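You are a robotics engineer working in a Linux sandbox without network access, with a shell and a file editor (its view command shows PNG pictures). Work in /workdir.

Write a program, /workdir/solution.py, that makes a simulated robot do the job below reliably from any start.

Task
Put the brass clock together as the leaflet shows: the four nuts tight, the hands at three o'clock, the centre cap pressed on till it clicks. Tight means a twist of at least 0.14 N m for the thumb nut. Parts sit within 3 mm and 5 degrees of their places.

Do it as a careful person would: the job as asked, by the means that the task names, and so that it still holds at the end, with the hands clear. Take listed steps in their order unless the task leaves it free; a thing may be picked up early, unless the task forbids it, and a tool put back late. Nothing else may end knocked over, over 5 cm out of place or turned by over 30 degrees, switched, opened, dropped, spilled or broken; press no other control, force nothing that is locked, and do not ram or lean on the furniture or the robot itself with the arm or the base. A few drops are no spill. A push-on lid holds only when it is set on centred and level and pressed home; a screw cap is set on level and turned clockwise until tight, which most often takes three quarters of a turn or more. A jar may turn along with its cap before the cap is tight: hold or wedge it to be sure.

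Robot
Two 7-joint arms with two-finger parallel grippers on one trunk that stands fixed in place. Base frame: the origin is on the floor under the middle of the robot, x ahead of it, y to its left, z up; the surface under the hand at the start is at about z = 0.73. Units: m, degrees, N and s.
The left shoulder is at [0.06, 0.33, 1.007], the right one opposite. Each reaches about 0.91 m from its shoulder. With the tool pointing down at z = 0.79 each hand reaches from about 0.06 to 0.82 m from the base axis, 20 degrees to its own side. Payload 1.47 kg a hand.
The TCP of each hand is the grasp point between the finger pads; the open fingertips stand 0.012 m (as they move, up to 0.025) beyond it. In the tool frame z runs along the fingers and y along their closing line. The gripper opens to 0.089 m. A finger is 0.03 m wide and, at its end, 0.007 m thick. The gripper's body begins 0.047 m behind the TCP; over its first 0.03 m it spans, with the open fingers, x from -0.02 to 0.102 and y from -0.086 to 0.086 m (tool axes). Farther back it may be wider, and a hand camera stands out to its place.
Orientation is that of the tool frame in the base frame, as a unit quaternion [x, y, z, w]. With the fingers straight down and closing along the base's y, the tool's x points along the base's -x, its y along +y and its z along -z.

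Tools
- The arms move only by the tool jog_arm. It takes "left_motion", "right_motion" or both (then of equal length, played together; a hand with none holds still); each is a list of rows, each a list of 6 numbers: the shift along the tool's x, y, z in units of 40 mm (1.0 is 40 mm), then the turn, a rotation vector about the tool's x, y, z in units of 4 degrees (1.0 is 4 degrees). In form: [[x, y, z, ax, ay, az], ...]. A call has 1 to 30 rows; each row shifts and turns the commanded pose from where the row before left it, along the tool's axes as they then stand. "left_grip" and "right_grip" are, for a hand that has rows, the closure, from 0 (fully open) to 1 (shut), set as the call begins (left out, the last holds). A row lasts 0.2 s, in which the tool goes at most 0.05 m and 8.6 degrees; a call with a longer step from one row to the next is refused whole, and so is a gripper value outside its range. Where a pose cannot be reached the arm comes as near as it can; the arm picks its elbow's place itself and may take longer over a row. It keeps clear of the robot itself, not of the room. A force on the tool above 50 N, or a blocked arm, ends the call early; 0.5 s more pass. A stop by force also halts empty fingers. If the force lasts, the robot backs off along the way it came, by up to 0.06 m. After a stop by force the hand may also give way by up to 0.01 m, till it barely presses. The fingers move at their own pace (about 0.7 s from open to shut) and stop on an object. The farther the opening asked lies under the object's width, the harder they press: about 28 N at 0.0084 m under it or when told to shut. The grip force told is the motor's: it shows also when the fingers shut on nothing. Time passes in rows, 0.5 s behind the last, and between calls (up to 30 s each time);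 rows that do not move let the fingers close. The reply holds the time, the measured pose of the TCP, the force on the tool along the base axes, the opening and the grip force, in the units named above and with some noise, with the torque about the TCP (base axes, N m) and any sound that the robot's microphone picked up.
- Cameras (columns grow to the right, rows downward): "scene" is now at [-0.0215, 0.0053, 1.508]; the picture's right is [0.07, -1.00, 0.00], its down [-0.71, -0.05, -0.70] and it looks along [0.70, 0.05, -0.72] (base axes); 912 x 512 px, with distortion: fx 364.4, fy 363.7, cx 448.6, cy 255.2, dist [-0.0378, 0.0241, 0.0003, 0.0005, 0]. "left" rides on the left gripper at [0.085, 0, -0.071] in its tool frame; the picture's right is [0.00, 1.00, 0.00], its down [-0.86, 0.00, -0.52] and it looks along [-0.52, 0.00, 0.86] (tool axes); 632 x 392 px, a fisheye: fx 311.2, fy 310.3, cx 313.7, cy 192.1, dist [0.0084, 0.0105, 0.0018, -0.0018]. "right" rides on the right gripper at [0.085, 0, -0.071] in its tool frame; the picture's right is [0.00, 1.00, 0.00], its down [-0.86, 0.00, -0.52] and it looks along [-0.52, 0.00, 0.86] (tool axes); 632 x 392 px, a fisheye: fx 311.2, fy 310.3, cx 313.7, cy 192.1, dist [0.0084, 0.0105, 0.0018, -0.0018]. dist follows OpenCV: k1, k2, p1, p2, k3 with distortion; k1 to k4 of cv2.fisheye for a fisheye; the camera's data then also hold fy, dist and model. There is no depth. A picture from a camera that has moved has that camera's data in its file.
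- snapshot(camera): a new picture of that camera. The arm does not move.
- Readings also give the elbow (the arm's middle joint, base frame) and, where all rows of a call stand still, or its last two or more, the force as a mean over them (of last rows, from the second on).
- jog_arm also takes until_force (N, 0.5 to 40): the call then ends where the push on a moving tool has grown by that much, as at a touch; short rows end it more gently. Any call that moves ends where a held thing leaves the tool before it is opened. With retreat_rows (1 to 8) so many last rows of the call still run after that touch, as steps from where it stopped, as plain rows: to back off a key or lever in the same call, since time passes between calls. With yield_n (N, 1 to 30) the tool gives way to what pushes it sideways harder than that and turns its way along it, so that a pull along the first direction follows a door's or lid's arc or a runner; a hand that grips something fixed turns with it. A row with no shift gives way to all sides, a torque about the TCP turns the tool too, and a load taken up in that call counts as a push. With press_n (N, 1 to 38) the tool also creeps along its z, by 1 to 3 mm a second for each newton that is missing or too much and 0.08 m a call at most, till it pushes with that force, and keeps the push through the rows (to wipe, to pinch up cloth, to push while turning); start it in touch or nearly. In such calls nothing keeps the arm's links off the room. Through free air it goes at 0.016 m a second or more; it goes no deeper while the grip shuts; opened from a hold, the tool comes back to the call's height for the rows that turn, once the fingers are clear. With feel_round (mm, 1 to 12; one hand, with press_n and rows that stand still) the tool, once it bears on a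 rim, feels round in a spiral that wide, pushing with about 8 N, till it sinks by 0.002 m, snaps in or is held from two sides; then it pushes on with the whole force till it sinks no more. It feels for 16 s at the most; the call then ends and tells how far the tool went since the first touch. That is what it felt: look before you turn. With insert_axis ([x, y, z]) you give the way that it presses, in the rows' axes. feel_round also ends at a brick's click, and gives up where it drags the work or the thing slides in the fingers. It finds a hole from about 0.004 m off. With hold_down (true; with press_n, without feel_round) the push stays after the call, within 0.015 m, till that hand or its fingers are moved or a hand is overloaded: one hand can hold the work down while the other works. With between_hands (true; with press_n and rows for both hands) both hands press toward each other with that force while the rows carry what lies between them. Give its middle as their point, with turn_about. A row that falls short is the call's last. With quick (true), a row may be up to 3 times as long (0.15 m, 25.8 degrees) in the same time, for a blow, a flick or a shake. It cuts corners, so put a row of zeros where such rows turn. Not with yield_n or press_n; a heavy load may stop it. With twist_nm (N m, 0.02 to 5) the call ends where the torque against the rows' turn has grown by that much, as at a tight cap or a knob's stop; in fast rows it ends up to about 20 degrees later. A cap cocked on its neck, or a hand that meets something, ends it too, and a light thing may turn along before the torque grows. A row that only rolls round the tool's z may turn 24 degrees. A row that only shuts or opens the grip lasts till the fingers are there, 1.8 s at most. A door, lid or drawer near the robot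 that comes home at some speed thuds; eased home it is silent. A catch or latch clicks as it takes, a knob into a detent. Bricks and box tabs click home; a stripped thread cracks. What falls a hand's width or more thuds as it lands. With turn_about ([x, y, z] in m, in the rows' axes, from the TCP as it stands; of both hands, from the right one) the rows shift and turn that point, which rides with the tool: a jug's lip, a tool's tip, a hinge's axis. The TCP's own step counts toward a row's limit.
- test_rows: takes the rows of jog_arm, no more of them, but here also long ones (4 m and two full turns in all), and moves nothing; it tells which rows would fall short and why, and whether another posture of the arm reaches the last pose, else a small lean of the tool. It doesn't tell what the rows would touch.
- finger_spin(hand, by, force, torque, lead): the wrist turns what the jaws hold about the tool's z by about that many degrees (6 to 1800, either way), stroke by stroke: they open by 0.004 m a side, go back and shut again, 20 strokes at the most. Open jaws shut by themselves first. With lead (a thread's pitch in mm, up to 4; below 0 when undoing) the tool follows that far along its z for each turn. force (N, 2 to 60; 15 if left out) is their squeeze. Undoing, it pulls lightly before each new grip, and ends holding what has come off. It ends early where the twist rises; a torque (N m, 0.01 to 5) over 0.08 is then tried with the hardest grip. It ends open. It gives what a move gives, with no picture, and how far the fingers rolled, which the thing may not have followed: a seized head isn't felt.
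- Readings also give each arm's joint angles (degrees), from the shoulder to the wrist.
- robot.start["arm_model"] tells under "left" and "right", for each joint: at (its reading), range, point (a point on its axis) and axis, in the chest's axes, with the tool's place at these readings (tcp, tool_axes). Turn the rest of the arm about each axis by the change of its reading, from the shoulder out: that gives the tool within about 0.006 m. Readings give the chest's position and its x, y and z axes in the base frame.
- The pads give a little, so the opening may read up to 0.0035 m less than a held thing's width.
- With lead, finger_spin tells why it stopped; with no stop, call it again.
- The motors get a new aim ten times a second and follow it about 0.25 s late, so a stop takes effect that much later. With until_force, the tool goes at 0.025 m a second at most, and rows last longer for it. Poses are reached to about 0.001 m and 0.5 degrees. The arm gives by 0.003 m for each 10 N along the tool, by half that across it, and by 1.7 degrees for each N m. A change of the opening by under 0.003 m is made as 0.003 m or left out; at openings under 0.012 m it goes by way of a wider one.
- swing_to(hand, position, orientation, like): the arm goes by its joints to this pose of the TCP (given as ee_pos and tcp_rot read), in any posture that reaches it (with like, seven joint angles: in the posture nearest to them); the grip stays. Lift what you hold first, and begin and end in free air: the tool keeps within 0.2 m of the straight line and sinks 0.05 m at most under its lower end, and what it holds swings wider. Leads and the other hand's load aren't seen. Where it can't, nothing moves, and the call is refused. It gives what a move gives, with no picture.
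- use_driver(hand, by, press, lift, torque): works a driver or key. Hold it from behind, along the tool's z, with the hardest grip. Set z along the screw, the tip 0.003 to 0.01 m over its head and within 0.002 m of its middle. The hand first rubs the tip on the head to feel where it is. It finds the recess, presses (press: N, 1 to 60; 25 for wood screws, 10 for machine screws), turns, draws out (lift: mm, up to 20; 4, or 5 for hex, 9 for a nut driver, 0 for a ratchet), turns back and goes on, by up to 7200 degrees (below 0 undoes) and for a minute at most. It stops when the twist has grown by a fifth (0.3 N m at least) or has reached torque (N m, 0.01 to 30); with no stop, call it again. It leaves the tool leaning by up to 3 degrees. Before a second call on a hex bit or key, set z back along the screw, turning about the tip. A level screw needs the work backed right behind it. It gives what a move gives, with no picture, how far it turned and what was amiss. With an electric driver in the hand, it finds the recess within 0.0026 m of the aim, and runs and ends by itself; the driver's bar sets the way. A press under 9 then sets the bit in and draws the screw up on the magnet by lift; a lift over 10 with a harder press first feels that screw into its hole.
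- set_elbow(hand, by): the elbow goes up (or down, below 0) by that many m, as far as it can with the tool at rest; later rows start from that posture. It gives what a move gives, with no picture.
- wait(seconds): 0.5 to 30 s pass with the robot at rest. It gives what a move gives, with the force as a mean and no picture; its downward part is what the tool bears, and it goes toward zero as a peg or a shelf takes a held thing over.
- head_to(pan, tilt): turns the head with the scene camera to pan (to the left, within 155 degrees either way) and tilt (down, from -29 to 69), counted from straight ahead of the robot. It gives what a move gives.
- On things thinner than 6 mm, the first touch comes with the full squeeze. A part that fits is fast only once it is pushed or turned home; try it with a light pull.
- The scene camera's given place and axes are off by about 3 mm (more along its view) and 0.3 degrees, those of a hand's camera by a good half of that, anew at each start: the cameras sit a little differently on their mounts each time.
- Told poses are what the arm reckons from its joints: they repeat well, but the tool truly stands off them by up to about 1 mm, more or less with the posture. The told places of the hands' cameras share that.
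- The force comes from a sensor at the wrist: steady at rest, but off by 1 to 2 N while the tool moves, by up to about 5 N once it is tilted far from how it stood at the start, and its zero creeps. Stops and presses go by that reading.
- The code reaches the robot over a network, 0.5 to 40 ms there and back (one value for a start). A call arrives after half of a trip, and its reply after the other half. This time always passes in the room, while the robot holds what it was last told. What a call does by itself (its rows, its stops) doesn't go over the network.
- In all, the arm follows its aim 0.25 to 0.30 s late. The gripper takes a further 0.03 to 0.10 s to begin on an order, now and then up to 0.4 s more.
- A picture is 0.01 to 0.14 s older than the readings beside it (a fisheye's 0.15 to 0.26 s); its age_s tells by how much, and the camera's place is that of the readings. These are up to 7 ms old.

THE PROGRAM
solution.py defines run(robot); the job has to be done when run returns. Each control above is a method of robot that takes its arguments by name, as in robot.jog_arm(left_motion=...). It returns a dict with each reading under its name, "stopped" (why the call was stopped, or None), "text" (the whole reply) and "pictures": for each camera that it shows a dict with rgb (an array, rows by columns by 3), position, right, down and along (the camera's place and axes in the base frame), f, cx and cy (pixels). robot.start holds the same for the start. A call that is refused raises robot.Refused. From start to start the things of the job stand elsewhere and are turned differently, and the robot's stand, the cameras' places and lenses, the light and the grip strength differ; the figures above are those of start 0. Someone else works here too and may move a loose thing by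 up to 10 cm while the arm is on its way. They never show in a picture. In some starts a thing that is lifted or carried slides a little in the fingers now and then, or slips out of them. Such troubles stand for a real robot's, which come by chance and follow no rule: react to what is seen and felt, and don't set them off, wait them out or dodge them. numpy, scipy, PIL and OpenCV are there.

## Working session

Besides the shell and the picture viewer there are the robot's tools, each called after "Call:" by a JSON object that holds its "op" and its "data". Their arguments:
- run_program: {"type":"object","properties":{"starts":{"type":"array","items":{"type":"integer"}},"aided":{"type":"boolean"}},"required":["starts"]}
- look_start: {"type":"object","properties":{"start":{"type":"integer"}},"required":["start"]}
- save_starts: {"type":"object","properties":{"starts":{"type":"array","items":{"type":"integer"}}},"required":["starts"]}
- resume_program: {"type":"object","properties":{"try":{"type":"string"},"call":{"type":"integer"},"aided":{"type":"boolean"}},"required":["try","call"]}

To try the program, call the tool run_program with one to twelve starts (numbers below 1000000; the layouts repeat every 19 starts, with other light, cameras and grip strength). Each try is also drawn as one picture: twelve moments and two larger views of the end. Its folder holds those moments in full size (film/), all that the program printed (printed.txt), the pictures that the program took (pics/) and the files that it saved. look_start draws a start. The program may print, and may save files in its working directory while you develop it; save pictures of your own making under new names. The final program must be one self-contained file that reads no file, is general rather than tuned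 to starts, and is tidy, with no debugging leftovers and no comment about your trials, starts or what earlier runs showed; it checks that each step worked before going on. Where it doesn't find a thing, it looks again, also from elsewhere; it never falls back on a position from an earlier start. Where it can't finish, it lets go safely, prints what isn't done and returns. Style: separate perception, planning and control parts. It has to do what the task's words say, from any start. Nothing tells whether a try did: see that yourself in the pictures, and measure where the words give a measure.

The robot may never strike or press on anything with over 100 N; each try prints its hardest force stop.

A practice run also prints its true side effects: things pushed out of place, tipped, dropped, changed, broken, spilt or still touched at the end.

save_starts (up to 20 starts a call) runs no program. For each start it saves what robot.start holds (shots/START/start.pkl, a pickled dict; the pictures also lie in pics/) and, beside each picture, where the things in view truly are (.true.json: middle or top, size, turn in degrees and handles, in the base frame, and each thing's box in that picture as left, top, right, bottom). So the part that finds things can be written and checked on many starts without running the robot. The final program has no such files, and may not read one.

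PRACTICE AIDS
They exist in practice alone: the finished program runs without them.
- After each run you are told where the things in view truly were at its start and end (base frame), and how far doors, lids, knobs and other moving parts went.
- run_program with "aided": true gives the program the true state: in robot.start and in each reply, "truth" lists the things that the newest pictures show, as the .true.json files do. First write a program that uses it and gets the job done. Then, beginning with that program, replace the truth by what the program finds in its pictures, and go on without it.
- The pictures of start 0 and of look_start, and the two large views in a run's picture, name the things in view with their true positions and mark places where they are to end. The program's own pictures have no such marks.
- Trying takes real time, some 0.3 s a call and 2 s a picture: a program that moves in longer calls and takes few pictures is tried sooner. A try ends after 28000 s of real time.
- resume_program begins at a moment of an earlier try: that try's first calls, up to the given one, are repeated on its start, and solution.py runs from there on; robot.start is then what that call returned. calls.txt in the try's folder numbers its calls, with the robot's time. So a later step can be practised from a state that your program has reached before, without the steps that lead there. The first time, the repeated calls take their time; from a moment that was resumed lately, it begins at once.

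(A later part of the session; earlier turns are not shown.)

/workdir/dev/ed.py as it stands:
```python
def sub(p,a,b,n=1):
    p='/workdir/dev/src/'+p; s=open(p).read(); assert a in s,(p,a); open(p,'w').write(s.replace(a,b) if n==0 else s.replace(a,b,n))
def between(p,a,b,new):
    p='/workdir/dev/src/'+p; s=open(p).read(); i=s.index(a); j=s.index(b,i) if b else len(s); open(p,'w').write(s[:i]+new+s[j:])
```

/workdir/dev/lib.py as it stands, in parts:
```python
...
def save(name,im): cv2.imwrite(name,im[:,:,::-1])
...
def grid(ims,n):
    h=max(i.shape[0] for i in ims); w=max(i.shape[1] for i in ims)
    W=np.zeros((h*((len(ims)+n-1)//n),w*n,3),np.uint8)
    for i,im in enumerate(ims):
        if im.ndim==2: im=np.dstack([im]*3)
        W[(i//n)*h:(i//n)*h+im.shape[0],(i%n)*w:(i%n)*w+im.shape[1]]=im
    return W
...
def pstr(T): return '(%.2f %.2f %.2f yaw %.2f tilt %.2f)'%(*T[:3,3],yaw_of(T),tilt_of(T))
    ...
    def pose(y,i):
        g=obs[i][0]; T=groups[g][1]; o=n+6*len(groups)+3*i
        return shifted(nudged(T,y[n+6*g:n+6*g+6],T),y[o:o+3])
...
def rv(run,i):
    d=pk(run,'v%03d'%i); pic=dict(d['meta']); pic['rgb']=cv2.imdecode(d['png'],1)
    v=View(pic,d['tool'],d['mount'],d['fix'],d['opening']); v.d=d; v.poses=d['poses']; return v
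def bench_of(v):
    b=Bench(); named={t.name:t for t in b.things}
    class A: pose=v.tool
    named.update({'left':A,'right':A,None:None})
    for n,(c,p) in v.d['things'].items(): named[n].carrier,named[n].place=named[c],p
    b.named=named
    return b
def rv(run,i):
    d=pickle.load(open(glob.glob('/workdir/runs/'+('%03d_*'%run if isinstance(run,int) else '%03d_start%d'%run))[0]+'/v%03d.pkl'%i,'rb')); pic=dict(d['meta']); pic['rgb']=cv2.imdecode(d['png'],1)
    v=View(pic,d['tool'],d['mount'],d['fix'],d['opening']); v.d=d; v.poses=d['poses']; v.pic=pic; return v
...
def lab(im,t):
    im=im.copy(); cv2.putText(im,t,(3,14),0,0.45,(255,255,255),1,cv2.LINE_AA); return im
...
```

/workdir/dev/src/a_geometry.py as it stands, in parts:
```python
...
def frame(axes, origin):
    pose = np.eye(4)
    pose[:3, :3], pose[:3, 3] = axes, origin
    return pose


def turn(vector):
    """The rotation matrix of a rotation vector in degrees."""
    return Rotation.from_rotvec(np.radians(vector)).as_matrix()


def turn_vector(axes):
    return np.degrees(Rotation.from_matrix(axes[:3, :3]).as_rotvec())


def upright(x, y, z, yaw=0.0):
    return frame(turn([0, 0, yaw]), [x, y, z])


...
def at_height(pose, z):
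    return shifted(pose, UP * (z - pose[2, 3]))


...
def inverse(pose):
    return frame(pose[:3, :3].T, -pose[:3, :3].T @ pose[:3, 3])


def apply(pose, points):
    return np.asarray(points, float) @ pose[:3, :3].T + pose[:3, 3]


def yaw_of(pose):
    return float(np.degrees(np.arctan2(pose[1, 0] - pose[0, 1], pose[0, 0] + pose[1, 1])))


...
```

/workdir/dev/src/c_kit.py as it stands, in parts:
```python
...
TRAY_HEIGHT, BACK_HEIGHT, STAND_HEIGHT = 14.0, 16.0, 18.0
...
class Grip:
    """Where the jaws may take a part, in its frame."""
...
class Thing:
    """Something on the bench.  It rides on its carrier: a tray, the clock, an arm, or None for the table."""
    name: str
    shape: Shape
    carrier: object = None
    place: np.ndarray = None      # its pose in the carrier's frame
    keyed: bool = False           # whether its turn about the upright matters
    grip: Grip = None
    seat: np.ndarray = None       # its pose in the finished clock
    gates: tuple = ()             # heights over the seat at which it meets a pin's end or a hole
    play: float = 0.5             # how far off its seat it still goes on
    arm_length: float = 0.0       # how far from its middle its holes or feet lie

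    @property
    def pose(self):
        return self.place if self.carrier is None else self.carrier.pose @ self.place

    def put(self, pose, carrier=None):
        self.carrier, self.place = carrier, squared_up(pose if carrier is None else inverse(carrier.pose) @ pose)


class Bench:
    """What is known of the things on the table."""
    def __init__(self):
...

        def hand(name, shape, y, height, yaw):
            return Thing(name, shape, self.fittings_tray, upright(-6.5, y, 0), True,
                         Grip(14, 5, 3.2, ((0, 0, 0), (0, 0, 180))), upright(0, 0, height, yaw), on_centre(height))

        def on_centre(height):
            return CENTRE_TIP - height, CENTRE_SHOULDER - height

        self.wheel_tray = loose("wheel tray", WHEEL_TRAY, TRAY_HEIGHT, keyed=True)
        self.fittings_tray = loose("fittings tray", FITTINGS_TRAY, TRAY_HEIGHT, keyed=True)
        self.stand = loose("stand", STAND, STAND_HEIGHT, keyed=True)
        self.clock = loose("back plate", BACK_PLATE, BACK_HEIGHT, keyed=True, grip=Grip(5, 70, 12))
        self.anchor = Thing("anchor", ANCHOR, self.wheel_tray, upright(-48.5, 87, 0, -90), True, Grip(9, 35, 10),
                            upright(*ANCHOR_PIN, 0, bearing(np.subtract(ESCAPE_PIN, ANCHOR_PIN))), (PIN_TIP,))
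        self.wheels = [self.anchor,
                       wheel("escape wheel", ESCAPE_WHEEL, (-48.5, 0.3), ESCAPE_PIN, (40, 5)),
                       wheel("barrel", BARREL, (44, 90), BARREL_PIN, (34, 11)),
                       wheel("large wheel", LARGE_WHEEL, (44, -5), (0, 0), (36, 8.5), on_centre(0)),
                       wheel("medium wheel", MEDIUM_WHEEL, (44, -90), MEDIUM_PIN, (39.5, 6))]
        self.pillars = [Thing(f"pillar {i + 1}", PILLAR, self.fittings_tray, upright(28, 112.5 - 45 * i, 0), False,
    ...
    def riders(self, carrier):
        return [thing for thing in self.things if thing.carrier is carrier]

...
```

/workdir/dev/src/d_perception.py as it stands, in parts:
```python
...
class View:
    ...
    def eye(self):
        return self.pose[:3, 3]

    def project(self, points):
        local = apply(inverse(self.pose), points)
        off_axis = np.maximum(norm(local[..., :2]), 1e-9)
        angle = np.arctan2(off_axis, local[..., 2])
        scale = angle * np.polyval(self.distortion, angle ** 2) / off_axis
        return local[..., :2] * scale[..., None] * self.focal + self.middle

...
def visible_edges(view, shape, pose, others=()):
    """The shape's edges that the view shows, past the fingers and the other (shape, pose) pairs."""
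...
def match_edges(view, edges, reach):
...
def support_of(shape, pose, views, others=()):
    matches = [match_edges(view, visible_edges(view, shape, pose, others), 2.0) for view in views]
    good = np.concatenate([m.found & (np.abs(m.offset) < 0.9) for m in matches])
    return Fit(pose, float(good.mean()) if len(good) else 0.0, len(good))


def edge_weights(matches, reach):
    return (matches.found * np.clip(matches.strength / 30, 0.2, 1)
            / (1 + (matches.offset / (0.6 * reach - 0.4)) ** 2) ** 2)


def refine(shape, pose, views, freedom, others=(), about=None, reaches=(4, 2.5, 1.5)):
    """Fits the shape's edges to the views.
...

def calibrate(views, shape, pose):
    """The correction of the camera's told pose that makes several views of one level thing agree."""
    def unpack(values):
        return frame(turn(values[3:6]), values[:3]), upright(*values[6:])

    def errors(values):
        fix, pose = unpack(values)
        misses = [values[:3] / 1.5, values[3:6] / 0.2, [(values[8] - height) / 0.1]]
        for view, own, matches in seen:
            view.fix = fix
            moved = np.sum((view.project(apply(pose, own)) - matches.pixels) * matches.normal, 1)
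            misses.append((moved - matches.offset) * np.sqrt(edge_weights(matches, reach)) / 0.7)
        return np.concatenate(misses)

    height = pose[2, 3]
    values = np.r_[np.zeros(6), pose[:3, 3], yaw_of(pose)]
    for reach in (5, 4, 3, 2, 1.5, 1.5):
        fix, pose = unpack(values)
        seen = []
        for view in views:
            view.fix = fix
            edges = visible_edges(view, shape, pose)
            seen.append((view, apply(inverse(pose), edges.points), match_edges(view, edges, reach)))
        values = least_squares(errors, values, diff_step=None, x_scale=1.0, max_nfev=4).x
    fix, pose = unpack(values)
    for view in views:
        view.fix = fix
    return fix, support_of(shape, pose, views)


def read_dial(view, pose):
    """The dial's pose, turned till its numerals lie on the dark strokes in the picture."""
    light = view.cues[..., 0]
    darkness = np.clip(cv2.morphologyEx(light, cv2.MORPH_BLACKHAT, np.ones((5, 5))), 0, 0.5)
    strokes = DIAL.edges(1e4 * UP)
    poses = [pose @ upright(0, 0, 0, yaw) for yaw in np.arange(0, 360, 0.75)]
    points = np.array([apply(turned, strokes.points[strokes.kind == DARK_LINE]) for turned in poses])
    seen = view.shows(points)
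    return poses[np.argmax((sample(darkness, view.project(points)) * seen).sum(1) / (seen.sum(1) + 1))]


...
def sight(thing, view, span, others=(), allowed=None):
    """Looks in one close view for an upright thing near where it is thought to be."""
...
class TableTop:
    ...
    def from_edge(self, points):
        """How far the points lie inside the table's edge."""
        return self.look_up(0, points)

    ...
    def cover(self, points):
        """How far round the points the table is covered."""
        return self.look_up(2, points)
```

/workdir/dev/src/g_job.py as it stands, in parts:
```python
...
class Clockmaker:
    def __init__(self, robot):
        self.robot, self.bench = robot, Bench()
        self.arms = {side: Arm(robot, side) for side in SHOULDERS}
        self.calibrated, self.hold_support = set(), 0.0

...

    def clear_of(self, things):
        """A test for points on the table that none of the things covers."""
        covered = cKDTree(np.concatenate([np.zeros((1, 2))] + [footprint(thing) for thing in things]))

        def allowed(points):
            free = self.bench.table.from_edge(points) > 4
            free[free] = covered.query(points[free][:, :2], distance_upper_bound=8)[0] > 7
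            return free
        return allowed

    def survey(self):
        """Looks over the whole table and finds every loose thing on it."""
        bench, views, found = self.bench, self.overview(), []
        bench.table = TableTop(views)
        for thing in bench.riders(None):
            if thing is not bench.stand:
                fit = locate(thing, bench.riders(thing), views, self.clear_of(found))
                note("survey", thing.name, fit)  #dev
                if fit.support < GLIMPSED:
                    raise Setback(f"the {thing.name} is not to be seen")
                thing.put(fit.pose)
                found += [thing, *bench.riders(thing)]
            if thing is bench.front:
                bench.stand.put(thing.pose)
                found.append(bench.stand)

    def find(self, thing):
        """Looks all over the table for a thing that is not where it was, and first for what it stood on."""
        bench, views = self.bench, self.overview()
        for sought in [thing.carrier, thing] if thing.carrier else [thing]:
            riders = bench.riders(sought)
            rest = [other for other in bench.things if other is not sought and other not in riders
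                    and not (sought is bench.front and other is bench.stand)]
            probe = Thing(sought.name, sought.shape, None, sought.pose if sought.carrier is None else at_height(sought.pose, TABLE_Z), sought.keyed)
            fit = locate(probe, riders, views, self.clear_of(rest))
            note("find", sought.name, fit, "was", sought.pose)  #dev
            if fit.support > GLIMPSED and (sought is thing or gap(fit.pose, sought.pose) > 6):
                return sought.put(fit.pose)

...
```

```bash
cd /workdir; nproc; free -g | head -2; ls runs; ls runs/019_start1 | head -30; ls shots | head -30; cat > /tmp/t.py <<'E'
exec(open('/workdir/dev/lib.py').read())
ims=[]
for s in (1,5,8,11):
    for i in range(3): ims.append(lab(rv((19,s),i).rgb,'%d/%d'%(s,i)))
save('/workdir/pics/a.png',grid(ims,3))
E
python /tmp/t.py
```

```text
2
               total        used        free      shared  buff/cache   available
Mem:               3           0           3           0           0           3
002_start3
003_start9
004_start3
005_start3
006_start0
007_start9
008_start0
009_start0
010_start0
011_start0
012_start0
013_start0
013_start3
013_start9
014_start0
015_start0
016_start0
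017_start0
018_start0
019_start1
019_start10
019_start11
019_start12
019_start2
019_start3
019_start4
019_start5
019_start6
019_start7
019_start8
019_start9
calls.txt
film
film.png
log.txt
notes.txt
pics
printed.txt
solution.py
state_anchor.pkl
state_barrel.pkl
state_bring_near.pkl
state_calibrate_left.pkl
state_cap.pkl
state_check_hands.pkl
state_dial.pkl
state_escape_wheel.pkl
state_front_plate.pkl
state_hour_hand.pkl
state_hour_wheel.pkl
state_large_wheel.pkl
state_medium_wheel.pkl
state_minute_hand.pkl
state_nut_2.pkl
state_nut_3.pkl
state_nut_4.pkl
state_pillar_1.pkl
state_pillar_2.pkl
state_pillar_3.pkl
state_pillar_4.pkl
state_press_cap.pkl
0
1
10
11
12
13
14
15
16
17
18
2
3
4
5
6
7
8
9
```

View /workdir/pics/a.png

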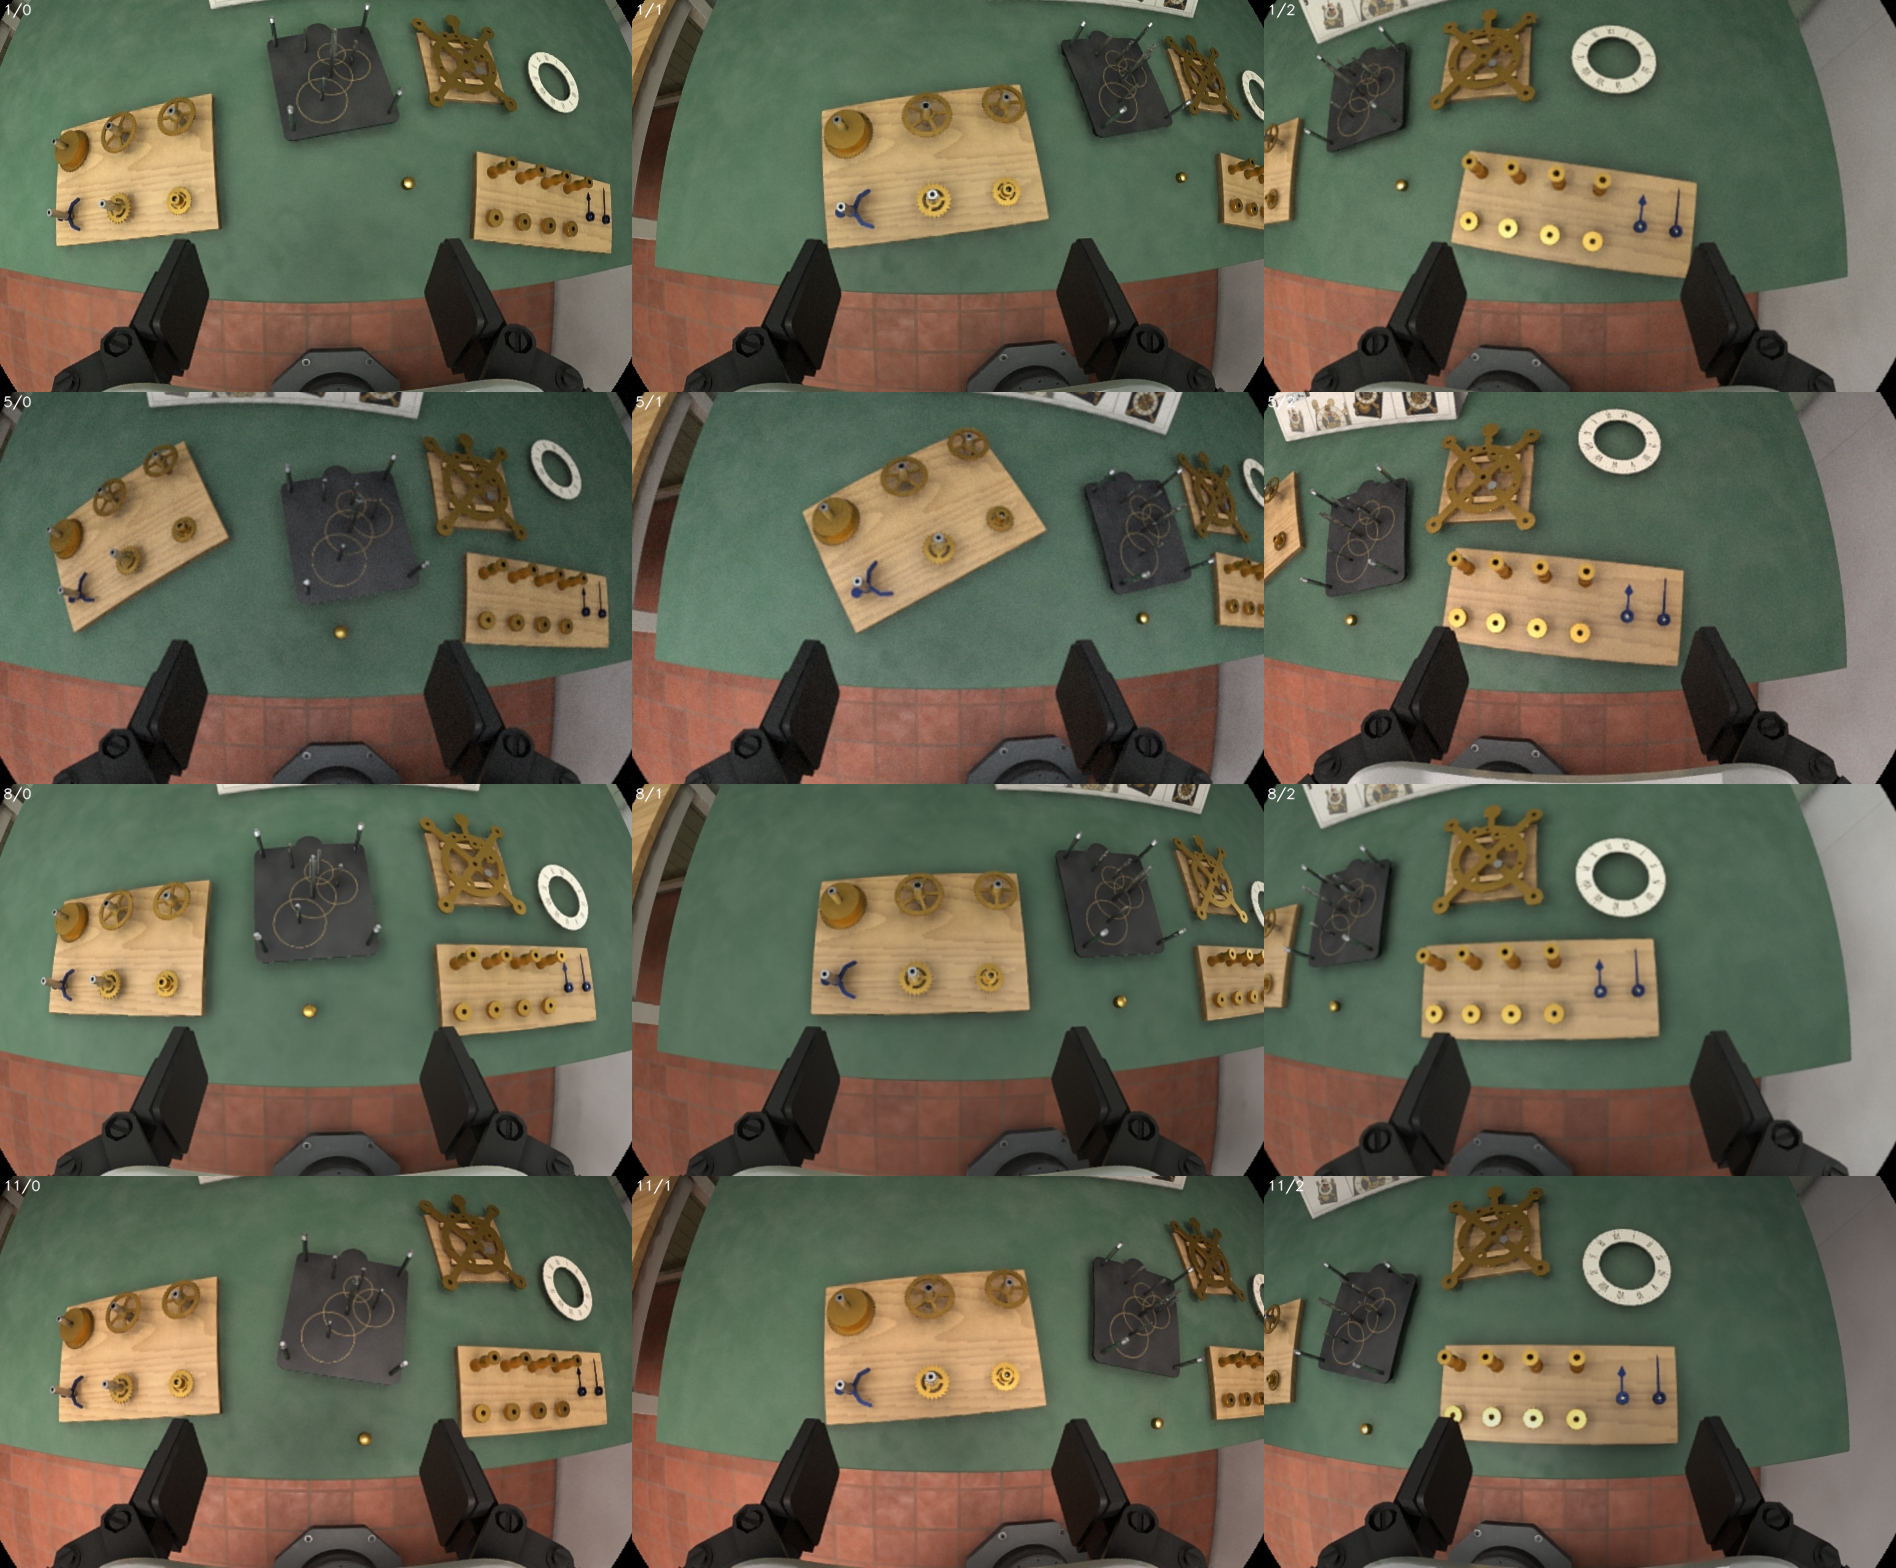

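```bash
cd /workdir; cp -r dev/src dev/src_019; cat > /tmp/e.py <<'E'
exec(open('/workdir/dev/ed.py').read())
sub('c_kit.py','''    arm_length: float = 0.0       # how far from its middle its holes or feet lie
''','''    arm_length: float = 0.0       # how far from its middle its holes or feet lie
    core: float = 0.0             # how far round its middle it hides the table
''')
sub('c_kit.py','WHEEL_TRAY, TRAY_HEIGHT, keyed=True)','WHEEL_TRAY, TRAY_HEIGHT, keyed=True, core=70)')
sub('c_kit.py','FITTINGS_TRAY, TRAY_HEIGHT, keyed=True)','FITTINGS_TRAY, TRAY_HEIGHT, keyed=True, core=45)')
sub('c_kit.py','BACK_HEIGHT, keyed=True, grip=Grip(5, 70, 12))','BACK_HEIGHT, keyed=True, grip=Grip(5, 70, 12), core=55)')
sub('g_job.py','''    def clear_of(self, things):
        """A test for points on the table that none of the things covers."""''','''    def places_for(self, sought, things):
        """A test for the points on the table where the thing sought may stand, among the other things."""''')
sub('g_job.py','''            free = self.bench.table.from_edge(points) > 4
''','''            free = (self.bench.table.from_edge(points) > 4) & (self.bench.table.cover(points) >= sought.core)
''')
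sub('g_job.py','self.clear_of(found))','self.places_for(thing, found))')
sub('g_job.py','self.clear_of(rest))','self.places_for(sought, rest))')
E
cat dev/ed.py; python /tmp/e.py; cat > /tmp/t.py <<'E'
exec(open('/workdir/dev/lib.py').read())
import time
def note(*a): print('   ',a[1],pstr(a[2].pose),'%.2f'%a[2].support)
for s in range(1,13):
    vs=[rv((19,s),i) for i in range(3)]
    m=Clockmaker.__new__(Clockmaker); m.bench=Bench(); m.overview=lambda: vs
    t=time.time(); print(s)
    try: m.survey()
    except Setback as e: print(e)
    print('   cover',[(t.name,round(float(m.bench.table.cover(t.pose[:3,3])))) for t in m.bench.riders(None)], '%.0fs'%(time.time()-t))
    T=[x for v in vs for x in v.d['truth'] or []]
    print('   truth',{x['name']:([round(1000*c) for c in x['centre']],x['yaw']) for x in T if any(w in x['name'] for w in ('plate','dial'))})
E
python /tmp/t.py
```

```text
def sub(p,a,b,n=1):
    p='/workdir/dev/src/'+p; s=open(p).read(); assert a in s,(p,a); open(p,'w').write(s.replace(a,b) if n==0 else s.replace(a,b,n))
def between(p,a,b,new):
    p='/workdir/dev/src/'+p; s=open(p).read(); i=s.index(a); j=s.index(b,i) if b else len(s); open(p,'w').write(s[:i]+new+s[j:])
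1
    wheel tray (666.99 319.86 743.73 yaw 7.71 tilt 0.00) 1.00
    fittings tray (617.33 -246.53 743.22 yaw -8.53 tilt 0.00) 1.00
    back plate (786.26 58.50 746.69 yaw 11.86 tilt 0.00) 0.86
    front plate (821.24 -126.26 748.02 yaw 2.30 tilt 0.00) 0.84
    dial (817.10 -296.44 730.34 yaw 3.62 tilt 0.00) 0.88
    cap (652.74 -30.14 730.00 yaw -0.00 tilt 0.00) 0.82
   cover [('wheel tray', 90), ('fittings tray', 56), ('back plate', 62), ('stand', 56), ('front plate', 56), ('dial', 0), ('cap', 4)] 8s
   truth {'clock back plate': ([791, 60, 783], -78.0), 'clock front plate': ([827, -129, 752], -88.0), 'clock dial': ([815, -299, 739], -86.0)}
2
    wheel tray (665.59 335.71 742.40 yaw 1.60 tilt 0.00) 0.95
    fittings tray (606.90 -210.64 743.47 yaw 7.81 tilt 0.00) 0.71
    back plate (775.74 77.43 745.07 yaw 1.75 tilt 0.00) 0.81
    front plate (804.51 -139.03 747.62 yaw 8.64 tilt 0.00) 0.78
    dial (866.96 -320.73 729.39 yaw -45.74 tilt 0.00) 0.79
    cap (643.83 99.39 729.99 yaw 0.00 tilt 0.00) 0.86
   cover [('wheel tray', 88), ('fittings tray', 60), ('back plate', 64), ('stand', 57), ('front plate', 57), ('dial', 0), ('cap', 6)] 8s
   truth {'clock back plate': ([782, 78, 783], -88.0), 'clock front plate': ([812, -139, 752], -82.0), 'clock dial': ([867, -323, 739], -136.0)}
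3
    wheel tray (660.19 321.11 743.26 yaw -3.49 tilt 0.00) 1.00
    fittings tray (593.73 -234.04 743.73 yaw -3.19 tilt 0.00) 0.99
    back plate (749.31 65.03 745.80 yaw -9.26 tilt 0.00) 0.77
    front plate (747.70 -139.43 748.07 yaw -1.03 tilt 0.00) 0.89
    dial (800.04 -341.90 729.95 yaw -18.66 tilt 0.00) 0.87
    cap (589.09 39.46 729.99 yaw 0.00 tilt 0.00) 0.69
   cover [('wheel tray', 88), ('fittings tray', 60), ('back plate', 60), ('stand', 60), ('front plate', 60), ('dial', 0), ('cap', 6)] 8s
   truth {'clock back plate': ([757, 65, 783], -99.0), 'clock front plate': ([756, -140, 752], -91.0), 'clock dial': ([801, -341, 739], -109.0)}
4
    wheel tray (688.88 329.80 745.21 yaw -28.55 tilt 0.00) 0.98
    fittings tray (641.31 -222.00 743.26 yaw 0.31 tilt 0.00) 0.67
    back plate (797.05 45.63 747.45 yaw 2.86 tilt 0.00) 0.85
    front plate (805.17 -131.84 747.71 yaw -2.23 tilt 0.00) 0.89
    dial (849.87 -305.35 729.38 yaw 0.47 tilt 0.00) 0.90
    cap (621.69 72.10 729.98 yaw -0.00 tilt 0.00) 0.73
   cover [('wheel tray', 87), ('fittings tray', 60), ('back plate', 64), ('stand', 56), ('front plate', 56), ('dial', 0), ('cap', 4)] 8s
   truth {'clock back plate': ([802, 47, 783], -87.0), 'clock front plate': ([809, -132, 752], -92.0), 'clock dial': ([846, -305, 739], -89.0)}
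5
    wheel tray (710.31 329.38 744.24 yaw 29.03 tilt 0.00) 1.00
    fittings tray (617.27 -231.55 743.04 yaw -5.85 tilt 0.00) 0.91
    back plate (701.75 39.57 746.75 yaw 9.56 tilt 0.00) 0.84
    front plate (776.20 -130.63 747.94 yaw 0.22 tilt 0.00) 0.89
    dial (834.48 -303.97 729.68 yaw -11.82 tilt 0.00) 0.87
    cap (589.55 49.66 729.99 yaw -0.00 tilt 0.00) 0.78
   cover [('wheel tray', 85), ('fittings tray', 60), ('back plate', 61), ('stand', 60), ('front plate', 60), ('dial', 0), ('cap', 4)] 8s
   truth {'clock back plate': ([711, 42, 783], -81.0), 'clock front plate': ([780, -134, 752], -90.0), 'clock dial': ([830, -307, 739], -102.0)}
6
    wheel tray (719.10 346.88 743.10 yaw -26.10 tilt 0.00) 0.77
    fittings tray (609.25 -210.90 743.03 yaw -0.11 tilt 0.00) 0.99
    back plate (689.58 59.33 744.80 yaw -1.89 tilt 0.00) 0.83
    front plate (773.53 -132.54 748.01 yaw 10.17 tilt 0.00) 0.85
    dial (838.09 -340.54 730.28 yaw -53.59 tilt 0.00) 0.89
    cap (585.49 63.41 729.98 yaw 0.00 tilt 0.00) 0.79
   cover [('wheel tray', 87), ('fittings tray', 60), ('back plate', 64), ('stand', 58), ('front plate', 58), ('dial', 0), ('cap', 4)] 8s
   truth {'clock back plate': ([698, 59, 783], -92.0), 'clock front plate': ([778, -131, 752], -80.0), 'clock dial': ([834, -340, 739], -144.0)}
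7
    wheel tray (644.58 334.35 744.83 yaw -2.10 tilt 0.00) 1.00
    fittings tray (612.70 -218.41 744.32 yaw 6.66 tilt 0.00) 0.99
    back plate (723.13 61.65 747.01 yaw -16.65 tilt 0.00) 0.76
    front plate (777.62 -118.21 748.35 yaw 0.63 tilt 0.00) 0.81
    dial (815.80 -262.35 730.83 yaw 2.90 tilt 0.00) 0.87
    cap (545.31 -35.14 729.99 yaw 0.00 tilt 0.00) 0.69
   cover [('wheel tray', 89), ('fittings tray', 60), ('back plate', 56), ('stand', 58), ('front plate', 58), ('dial', 0), ('cap', 4)] 8s
   truth {'clock back plate': ([730, 59, 783], -107.0), 'clock front plate': ([784, -121, 752], -89.0), 'clock dial': ([814, -263, 739], -87.0)}
8
    wheel tray (675.10 334.21 742.66 yaw 1.58 tilt 0.00) 0.94
    fittings tray (625.29 -201.82 744.75 yaw 1.39 tilt 0.00) 1.00
    back plate (734.13 81.00 745.24 yaw 4.33 tilt 0.00) 0.84
    front plate (793.53 -135.13 748.44 yaw 3.13 tilt 0.00) 0.83
    dial (764.48 -301.48 731.04 yaw -10.87 tilt 0.00) 0.88
    cap (602.60 84.89 729.99 yaw 0.00 tilt 0.00) 0.83
   cover [('wheel tray', 88), ('fittings tray', 56), ('back plate', 60), ('stand', 58), ('front plate', 58), ('dial', 0), ('cap', 0)] 8s
   truth {'clock back plate': ([742, 81, 783], -86.0), 'clock front plate': ([800, -137, 752], -87.0), 'clock dial': ([764, -301, 739], -101.0)}
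9
    wheel tray (633.47 312.23 742.40 yaw 7.07 tilt 0.00) 0.99
    fittings tray (633.33 -212.30 743.99 yaw 3.21 tilt 0.00) 0.99
    back plate (692.85 41.89 745.65 yaw -4.03 tilt 0.00) 0.81
    front plate (814.48 -138.44 748.12 yaw 4.19 tilt 0.00) 0.81
    dial (775.16 -312.59 730.81 yaw -7.00 tilt 0.00) 0.86
    cap (583.05 38.81 729.99 yaw -0.00 tilt 0.00) 0.84
   cover [('wheel tray', 88), ('fittings tray', 60), ('back plate', 60), ('stand', 60), ('front plate', 60), ('dial', 0), ('cap', 6)] 8s
   truth {'clock back plate': ([701, 41, 783], -94.0), 'clock front plate': ([819, -139, 752], -86.0), 'clock dial': ([772, -312, 739], -97.0)}
10
    wheel tray (745.20 344.21 743.75 yaw -31.94 tilt 0.00) 0.57
    fittings tray (617.61 -253.50 744.26 yaw -3.36 tilt 0.00) 0.99
    back plate (728.37 60.48 744.74 yaw -15.50 tilt 0.00) 0.78
    front plate (784.36 -123.09 748.32 yaw -2.24 tilt 0.00) 0.84
    dial (765.25 -296.92 731.02 yaw 13.11 tilt 0.00) 0.86
    cap (655.58 -61.62 729.99 yaw -0.00 tilt 0.00) 0.80
   cover [('wheel tray', 86), ('fittings tray', 56), ('back plate', 60), ('stand', 60), ('front plate', 60), ('dial', 0), ('cap', 4)] 8s
   truth {'clock back plate': ([735, 58, 783], -106.0), 'clock front plate': ([789, -124, 752], -92.0), 'clock dial': ([762, -296, 739], -77.0)}
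11
    wheel tray (662.07 318.48 742.45 yaw 5.45 tilt 0.00) 0.80
    fittings tray (612.25 -225.02 743.15 yaw -0.78 tilt 0.00) 1.00
    back plate (704.07 43.40 744.79 yaw -8.91 tilt 0.00) 0.90
    front plate (817.72 -140.31 748.07 yaw 6.02 tilt 0.00) 0.83
    dial (768.30 -309.93 730.03 yaw 15.64 tilt 0.00) 0.88
    cap (563.35 25.51 729.98 yaw 0.00 tilt 0.00) 0.84
   cover [('wheel tray', 92), ('fittings tray', 60), ('back plate', 63), ('stand', 56), ('front plate', 56), ('dial', 0), ('cap', 8)] 8s
   truth {'clock back plate': ([712, 41, 783], -99.0), 'clock front plate': ([824, -141, 752], -84.0), 'clock dial': ([766, -311, 739], -74.0)}
12
    wheel tray (681.72 309.01 743.64 yaw 4.05 tilt 0.00) 0.57
    fittings tray (618.63 -196.01 743.08 yaw 0.94 tilt 0.00) 0.98
    back plate (790.87 40.85 744.77 yaw 13.61 tilt 0.00) 0.84
    front plate (770.38 -144.12 747.76 yaw 4.34 tilt 0.00) 0.86
    dial (861.47 -293.61 729.93 yaw 5.48 tilt 0.00) 0.83
    cap (601.17 -29.62 729.99 yaw 0.00 tilt 0.00) 0.74
   cover [('wheel tray', 86), ('fittings tray', 60), ('back plate', 65), ('stand', 60), ('front plate', 60), ('dial', 0), ('cap', 6)] 8s
   truth {'clock back plate': ([799, 42, 783], -76.0), 'clock front plate': ([776, -145, 752], -86.0), 'clock dial': ([859, -295, 739], -84.0)}
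```

```bash
cd /workdir; cat > /tmp/e.py <<'E'
exec(open('/workdir/dev/ed.py').read())
sub('c_kit.py','core=55','core=42')
between('d_perception.py','def calibrate(views','def read_dial','''def calibrate(views, thing):
    """The correction of the camera's told pose that makes several views of one level thing agree."""
    def unpack(values):
        return frame(turn(values[3:6]), values[:3]), upright(*values[6:8], thing.pose[2, 3], values[8])

    def errors(values):
        fix, pose = unpack(values)
        misses = [values[:3] / 2.0, values[3:6] / 0.2]
        for view, own, matches in seen:
            view.fix = fix
            moved = np.sum((view.project(apply(pose, own)) - matches.pixels) * matches.normal, 1)
            misses.append((moved - matches.offset) * np.sqrt(edge_weights(matches, reach)) / 0.7)
        return np.concatenate(misses)

    poses = [refine(thing.shape, sight(thing, view, 15).pose, [view], [3, 3, 3, 0.3, 0.3, 1]).pose for view in views]
    values = np.r_[np.zeros(6), poses[0][:2, 3], yaw_of(poses[0])]
    for reach in (2, 2, 1.5, 1.5):
        seen = []
        for view, pose in zip(views, poses):
            edges = visible_edges(view, thing.shape, pose)
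            seen.append((view, apply(inverse(pose), edges.points), match_edges(view, edges, reach)))
        values = least_squares(errors, values, max_nfev=6).x
        fix, pose = unpack(values)
        poses = [pose] * len(views)
        for view in views:
            view.fix = fix
    return fix, [support_of(thing.shape, pose, [view]) for view in views]


''')
E
python /tmp/e.py; grep -h calibrated runs/019_start*/notes.txt | head -40; cat > /tmp/t.py <<'E'
exec(open('/workdir/dev/lib.py').read())
import time,re
CAL={}
for s in range(1,13):
    for l in open('/workdir/runs/019_start%d/notes.txt'%s):
        if 'calibrated' in l:
            i=int(l.split()[1][1:]); vs=[rv((19,s),j) for j in (i-2,i-1,i)]
            for v in vs: v.fix=np.eye(4); v.tool=v.told@inverse(vs[-1].d['mount'])
            b=bench_of(vs[0]); b.clock.put(at_height(b.clock.pose,746)); t=time.time()
            fix,fits=calibrate(vs,b.clock)
            CAL[s,vs[0].d['side']]=fix
            print(s,vs[0].d['side'],fix[:3,3],turn_vector(fix),pstr(fits[0].pose),np.array([f.support for f in fits]),'%.1fs'%(time.time()-t))
pickle.dump(CAL,open('/workdir/dev/cal19.pkl','wb'))
E
python /tmp/t.py
```

```text
c21 v5 calibrated left [-2.08 -0.03 0.79] [-0.38 0.34 0.02] (783.67 58.28 746.00 yaw 11.88) s0.85 n2787 [0.88 0.82 0.84]
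c73 v12 calibrated right [-0.17 -0.63 0.26] [-0.19 0.05 0.04] (619.30 2.73 746.00 yaw 3.11) s0.45 n2783 [0.89 0.19 0.28]
c98 v18 calibrated right [-0.03 -0.61 0.16] [-0.19 0.23 0.14] (619.86 1.88 746.00 yaw 3.11) s0.47 n2785 [0.86 0.25 0.30]
c123 v24 calibrated right [0.16 -0.53 0.42] [-0.14 0.26 0.16] (620.14 1.52 746.00 yaw 3.13) s0.53 n2782 [0.86 0.33 0.39]
c148 v30 calibrated right [-0.06 -0.47 0.37] [-0.13 0.17 0.10] (619.70 2.11 746.00 yaw 3.15) s0.44 n2786 [0.89 0.18 0.26]
c173 v36 calibrated right [0.09 -0.60 0.30] [-0.18 0.22 0.13] (619.87 1.89 746.00 yaw 3.13) s0.48 n2788 [0.89 0.25 0.31]
c21 v5 calibrated left [0.55 -0.14 -3.06] [-0.15 -0.10 0.02] (726.93 58.65 745.99 yaw -15.75) s0.81 n2820 [0.88 0.78 0.78]
c74 v12 calibrated right [-0.78 -0.47 2.31] [-0.36 0.03 0.06] (616.84 4.58 746.01 yaw 2.71) s0.83 n2779 [0.84 0.87 0.76]
c21 v5 calibrated left [0.24 -0.79 -1.68] [-0.11 0.06 0.07] (704.42 42.64 745.99 yaw -9.08) s0.86 n2785 [0.91 0.80 0.86]
c73 v12 calibrated right [-0.71 -0.91 -0.14] [-0.25 0.15 0.10] (617.10 4.57 746.00 yaw -1.16) s0.86 n2782 [0.88 0.89 0.82]
c21 v5 calibrated left [-0.01 -0.09 -2.94] [-0.18 0.06 -0.13] (791.29 41.06 745.99 yaw 13.84) s0.83 n2781 [0.87 0.82 0.79]
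c69 v12 calibrated right [0.22 0.25 -0.98] [-0.32 0.22 0.12] (599.50 34.53 746.00 yaw 0.27) s0.86 n2783 [0.88 0.90 0.79]
c21 v5 calibrated left [-0.89 -0.28 -1.43] [-0.21 0.10 0.04] (775.67 78.37 745.99 yaw 1.74) s0.84 n2774 [0.88 0.82 0.82]
c69 v12 calibrated right [-0.16 -0.20 -1.42] [-0.03 0.16 0.10] (605.89 20.61 745.99 yaw 0.60) s0.44 n2786 [0.74 0.20 0.37]
c94 v18 calibrated right [-0.06 -0.35 -3.02] [-0.06 0.27 0.17] (607.02 20.61 745.99 yaw 0.58) s0.77 n2785 [0.84 0.82 0.66]
c21 v5 calibrated left [0.03 -0.42 0.62] [-0.14 -0.04 0.04] (748.94 65.07 746.00 yaw -9.49) s0.83 n2800 [0.89 0.79 0.80]
c69 v12 calibrated right [-0.67 -1.19 1.91] [0.01 0.10 0.06] (608.66 20.35 746.01 yaw -1.67) s0.86 n2780 [0.88 0.90 0.81]
c21 v5 calibrated left [-0.77 0.41 3.00] [-0.17 0.05 -0.42] (794.46 45.68 746.01 yaw 3.29) s0.81 n2784 [0.88 0.79 0.76]
c69 v12 calibrated right [-0.96 1.16 -1.82] [-0.23 0.10 0.05] (618.38 2.85 745.99 yaw 2.04) s0.85 n2784 [0.84 0.91 0.81]
c21 v5 calibrated left [-0.97 -1.97 1.84] [-0.05 0.02 -0.03] (702.80 39.72 746.01 yaw 9.52) s0.82 n2803 [0.87 0.81 0.78]
c73 v12 calibrated right [-0.36 0.39 -1.77] [-0.23 0.19 0.13] (609.31 22.24 745.99 yaw 2.73) s0.44 n2780 [0.89 0.25 0.18]
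c98 v18 calibrated right [-0.49 0.47 -1.70] [-0.22 0.24 0.16] (609.17 22.02 745.99 yaw 2.72) s0.47 n2780 [0.89 0.31 0.20]
c123 v24 calibrated right [-0.39 0.20 -1.63] [-0.25 0.20 0.14] (609.29 22.14 745.99 yaw 2.77) s0.45 n2781 [0.85 0.31 0.20]
c148 v30 calibrated right [-0.31 0.26 -1.77] [-0.28 0.18 0.12] (609.20 22.20 745.99 yaw 2.75) s0.44 n2782 [0.86 0.28 0.17]
c173 v36 calibrated right [-0.41 0.44 -1.63] [-0.22 0.21 0.14] (609.11 22.17 745.99 yaw 2.80) s0.47 n2782 [0.87 0.32 0.21]
c21 v5 calibrated left [-0.08 -1.11 -1.75] [0.03 0.11 0.07] (691.03 58.77 745.99 yaw -2.10) s0.85 n2779 [0.89 0.82 0.84]
c73 v12 calibrated right [-0.65 -1.03 -0.84] [-0.18 0.19 0.10] (609.68 20.00 746.00 yaw 0.29) s0.83 n2784 [0.83 0.89 0.78]
c21 v5 calibrated left [-0.32 -1.44 3.47] [-0.14 0.03 0.07] (723.68 61.86 746.02 yaw -16.72) s0.78 n2821 [0.86 0.72 0.76]
c73 v12 calibrated right [0.21 -1.07 3.34] [-0.24 0.08 0.05] (608.02 19.15 746.01 yaw -2.51) s0.83 n2780 [0.87 0.84 0.78]
c51 v11 calibrated left [-0.39 -1.48 -1.24] [-0.19 0.14 0.10] (734.20 80.60 746.00 yaw 4.21) s0.82 n2769 [0.90 0.77 0.80]
c99 v18 calibrated right [-1.11 -1.66 4.16] [-0.04 0.21 0.19] (608.37 18.57 746.02 yaw 2.60) s0.83 n2783 [0.87 0.83 0.78]
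c21 v5 calibrated left [0.07 -0.73 -0.66] [0.02 0.16 0.11] (694.07 42.12 746.00 yaw -4.12) s0.84 n2765 [0.90 0.83 0.79]
c69 v12 calibrated right [-0.54 -0.30 1.68] [-0.31 0.16 0.13] (608.57 19.21 746.01 yaw 1.02) s0.83 n2780 [0.83 0.90 0.78]
1 left [-2.4   0.27  0.81] [-0.3   0.41  0.04] (783.66 58.30 746.00 yaw 11.86 tilt 0.00) [0.89 0.81 0.85] 1.6s
1 right [ 2.01 -1.3   0.34] [-0.32  0.06  0.02] (620.59 0.91 746.00 yaw 3.20 tilt 0.00) [0.88 0.89 0.8 ] 1.6s
1 right [ 1.63 -0.91  0.4 ] [-0.24  0.14  0.05] (620.50 0.79 746.00 yaw 3.20 tilt 0.00) [0.87 0.89 0.82] 1.5s
1 right [ 1.68 -1.09  0.5 ] [-0.27  0.11  0.04] (620.54 0.74 746.00 yaw 3.21 tilt 0.00) [0.88 0.89 0.8 ] 1.6s
1 right [ 1.64 -0.94  0.47] [-0.24  0.15  0.04] (620.54 0.77 746.00 yaw 3.21 tilt 0.00) [0.88 0.91 0.82] 1.6s
1 right [ 1.72 -0.87  0.37] [-0.24  0.13  0.05] (620.54 0.84 746.00 yaw 3.20 tilt 0.00) [0.89 0.9  0.78] 1.6s
2 left [-1.03 -0.2  -1.46] [-0.2   0.13  0.04] (775.67 78.37 746.00 yaw 1.76 tilt 0.00) [0.89 0.82 0.82] 1.8s
2 right [ 0.47 -1.01 -3.83] [-0.22  0.22  0.13] (607.37 20.61 746.00 yaw 0.71 tilt 0.00) [0.85 0.89 0.79] 1.7s
2 right [ 0.29 -1.01 -3.84] [-0.24  0.23  0.14] (607.34 20.61 746.00 yaw 0.71 tilt 0.00) [0.87 0.9  0.77] 1.8s
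3 left [ 0.05 -0.4   0.62] [-0.14 -0.04  0.04] (748.93 65.07 746.00 yaw -9.48 tilt 0.00) [0.89 0.79 0.8 ] 1.6s
3 right [-0.72 -1.32  1.94] [-0.02  0.11  0.06] (608.67 20.35 746.00 yaw -1.67 tilt 0.00) [0.88 0.89 0.81] 1.7s
4 left [-1.68 -0.22  3.69] [-0.31  0.25 -0.26] (794.35 45.80 746.00 yaw 3.19 tilt 0.00) [0.89 0.81 0.83] 1.7s
4 right [-1.13  1.49 -1.9 ] [-0.15  0.14  0.07] (618.37 2.85 746.00 yaw 2.03 tilt 0.00) [0.85 0.91 0.81] 1.7s
5 left [-1.23 -2.61  2.01] [-0.2   0.08  0.04] (702.82 39.75 746.00 yaw 9.48 tilt 0.00) [0.87 0.81 0.77] 1.8s
5 right [ 0.76  1.84 -1.23] [-0.26  0.22  0.1 ] (608.55 20.34 746.00 yaw 2.67 tilt 0.00) [0.88 0.89 0.82] 1.7s
5 right [ 0.72  1.42 -1.24] [-0.35  0.23  0.09] (608.55 20.28 746.00 yaw 2.66 tilt 0.00) [0.9  0.89 0.82] 1.7s
5 right [ 0.6   1.36 -1.23] [-0.35  0.25  0.18] (608.57 20.30 746.00 yaw 2.60 tilt 0.00) [0.87 0.88 0.82] 1.7s
5 right [ 0.85  1.48 -1.27] [-0.33  0.18  0.11] (608.49 20.32 746.00 yaw 2.64 tilt 0.00) [0.88 0.9  0.83] 1.7s
5 right [ 0.81  1.57 -1.27] [-0.31  0.2   0.13] (608.51 20.37 746.00 yaw 2.63 tilt 0.00) [0.88 0.89 0.82] 1.7s
6 left [ 0.18 -1.67 -1.75] [-0.11  0.05  0.03] (691.04 58.73 746.00 yaw -2.10 tilt 0.00) [0.89 0.83 0.84] 1.6s
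6 right [-0.67 -0.87 -0.87] [-0.14  0.19  0.1 ] (609.68 20.00 746.00 yaw 0.30 tilt 0.00) [0.82 0.89 0.78] 1.6s
7 left [-0.45 -1.81  3.59] [-0.23  0.07  0.08] (723.68 61.87 746.00 yaw -16.71 tilt 0.00) [0.86 0.72 0.76] 1.7s
7 right [ 0.33 -1.15  3.43] [-0.25  0.05  0.04] (608.01 19.14 746.00 yaw -2.52 tilt 0.00) [0.87 0.84 0.78] 1.8s
8 left [-0.29 -1.66 -1.27] [-0.23  0.12  0.08] (734.21 80.60 746.00 yaw 4.23 tilt 0.00) [0.9  0.76 0.8 ] 1.7s
8 right [-1.25 -2.17  4.23] [-0.16  0.25  0.2 ] (608.36 18.57 746.00 yaw 2.61 tilt 0.00) [0.86 0.83 0.78] 1.8s
9 left [ 0.35 -0.71 -0.69] [0.02 0.09 0.07] (694.06 42.10 746.00 yaw -4.10 tilt 0.00) [0.9  0.84 0.78] 1.5s
9 right [-0.45 -0.11  1.68] [-0.27  0.14  0.1 ] (608.57 19.20 746.00 yaw 1.04 tilt 0.00) [0.83 0.9  0.77] 1.6s
10 left [ 0.57  0.04 -3.13] [-0.12 -0.1   0.02] (726.92 58.65 746.00 yaw -15.75 tilt 0.00) [0.89 0.78 0.78] 1.7s
10 right [-1.19 -0.13  2.41] [-0.28  0.13  0.1 ] (616.81 4.58 746.00 yaw 2.68 tilt 0.00) [0.83 0.9  0.77] 1.7s
11 left [ 0.35 -0.84 -1.7 ] [-0.13  0.04  0.04] (704.41 42.63 746.00 yaw -9.06 tilt 0.00) [0.91 0.8  0.85] 1.5s
11 right [-0.76 -0.82 -0.16] [-0.23  0.16  0.1 ] (617.10 4.57 746.00 yaw -1.15 tilt 0.00) [0.88 0.89 0.82] 1.5s
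12 left [ 0.11  0.03 -3.01] [-0.15  0.04 -0.14] (791.29 41.06 746.00 yaw 13.85 tilt 0.00) [0.88 0.81 0.79] 1.6s
12 right [ 0.59  0.73 -1.04] [-0.21  0.13  0.07] (599.50 34.51 746.00 yaw 0.29 tilt 0.00) [0.87 0.89 0.79] 1.5s
```

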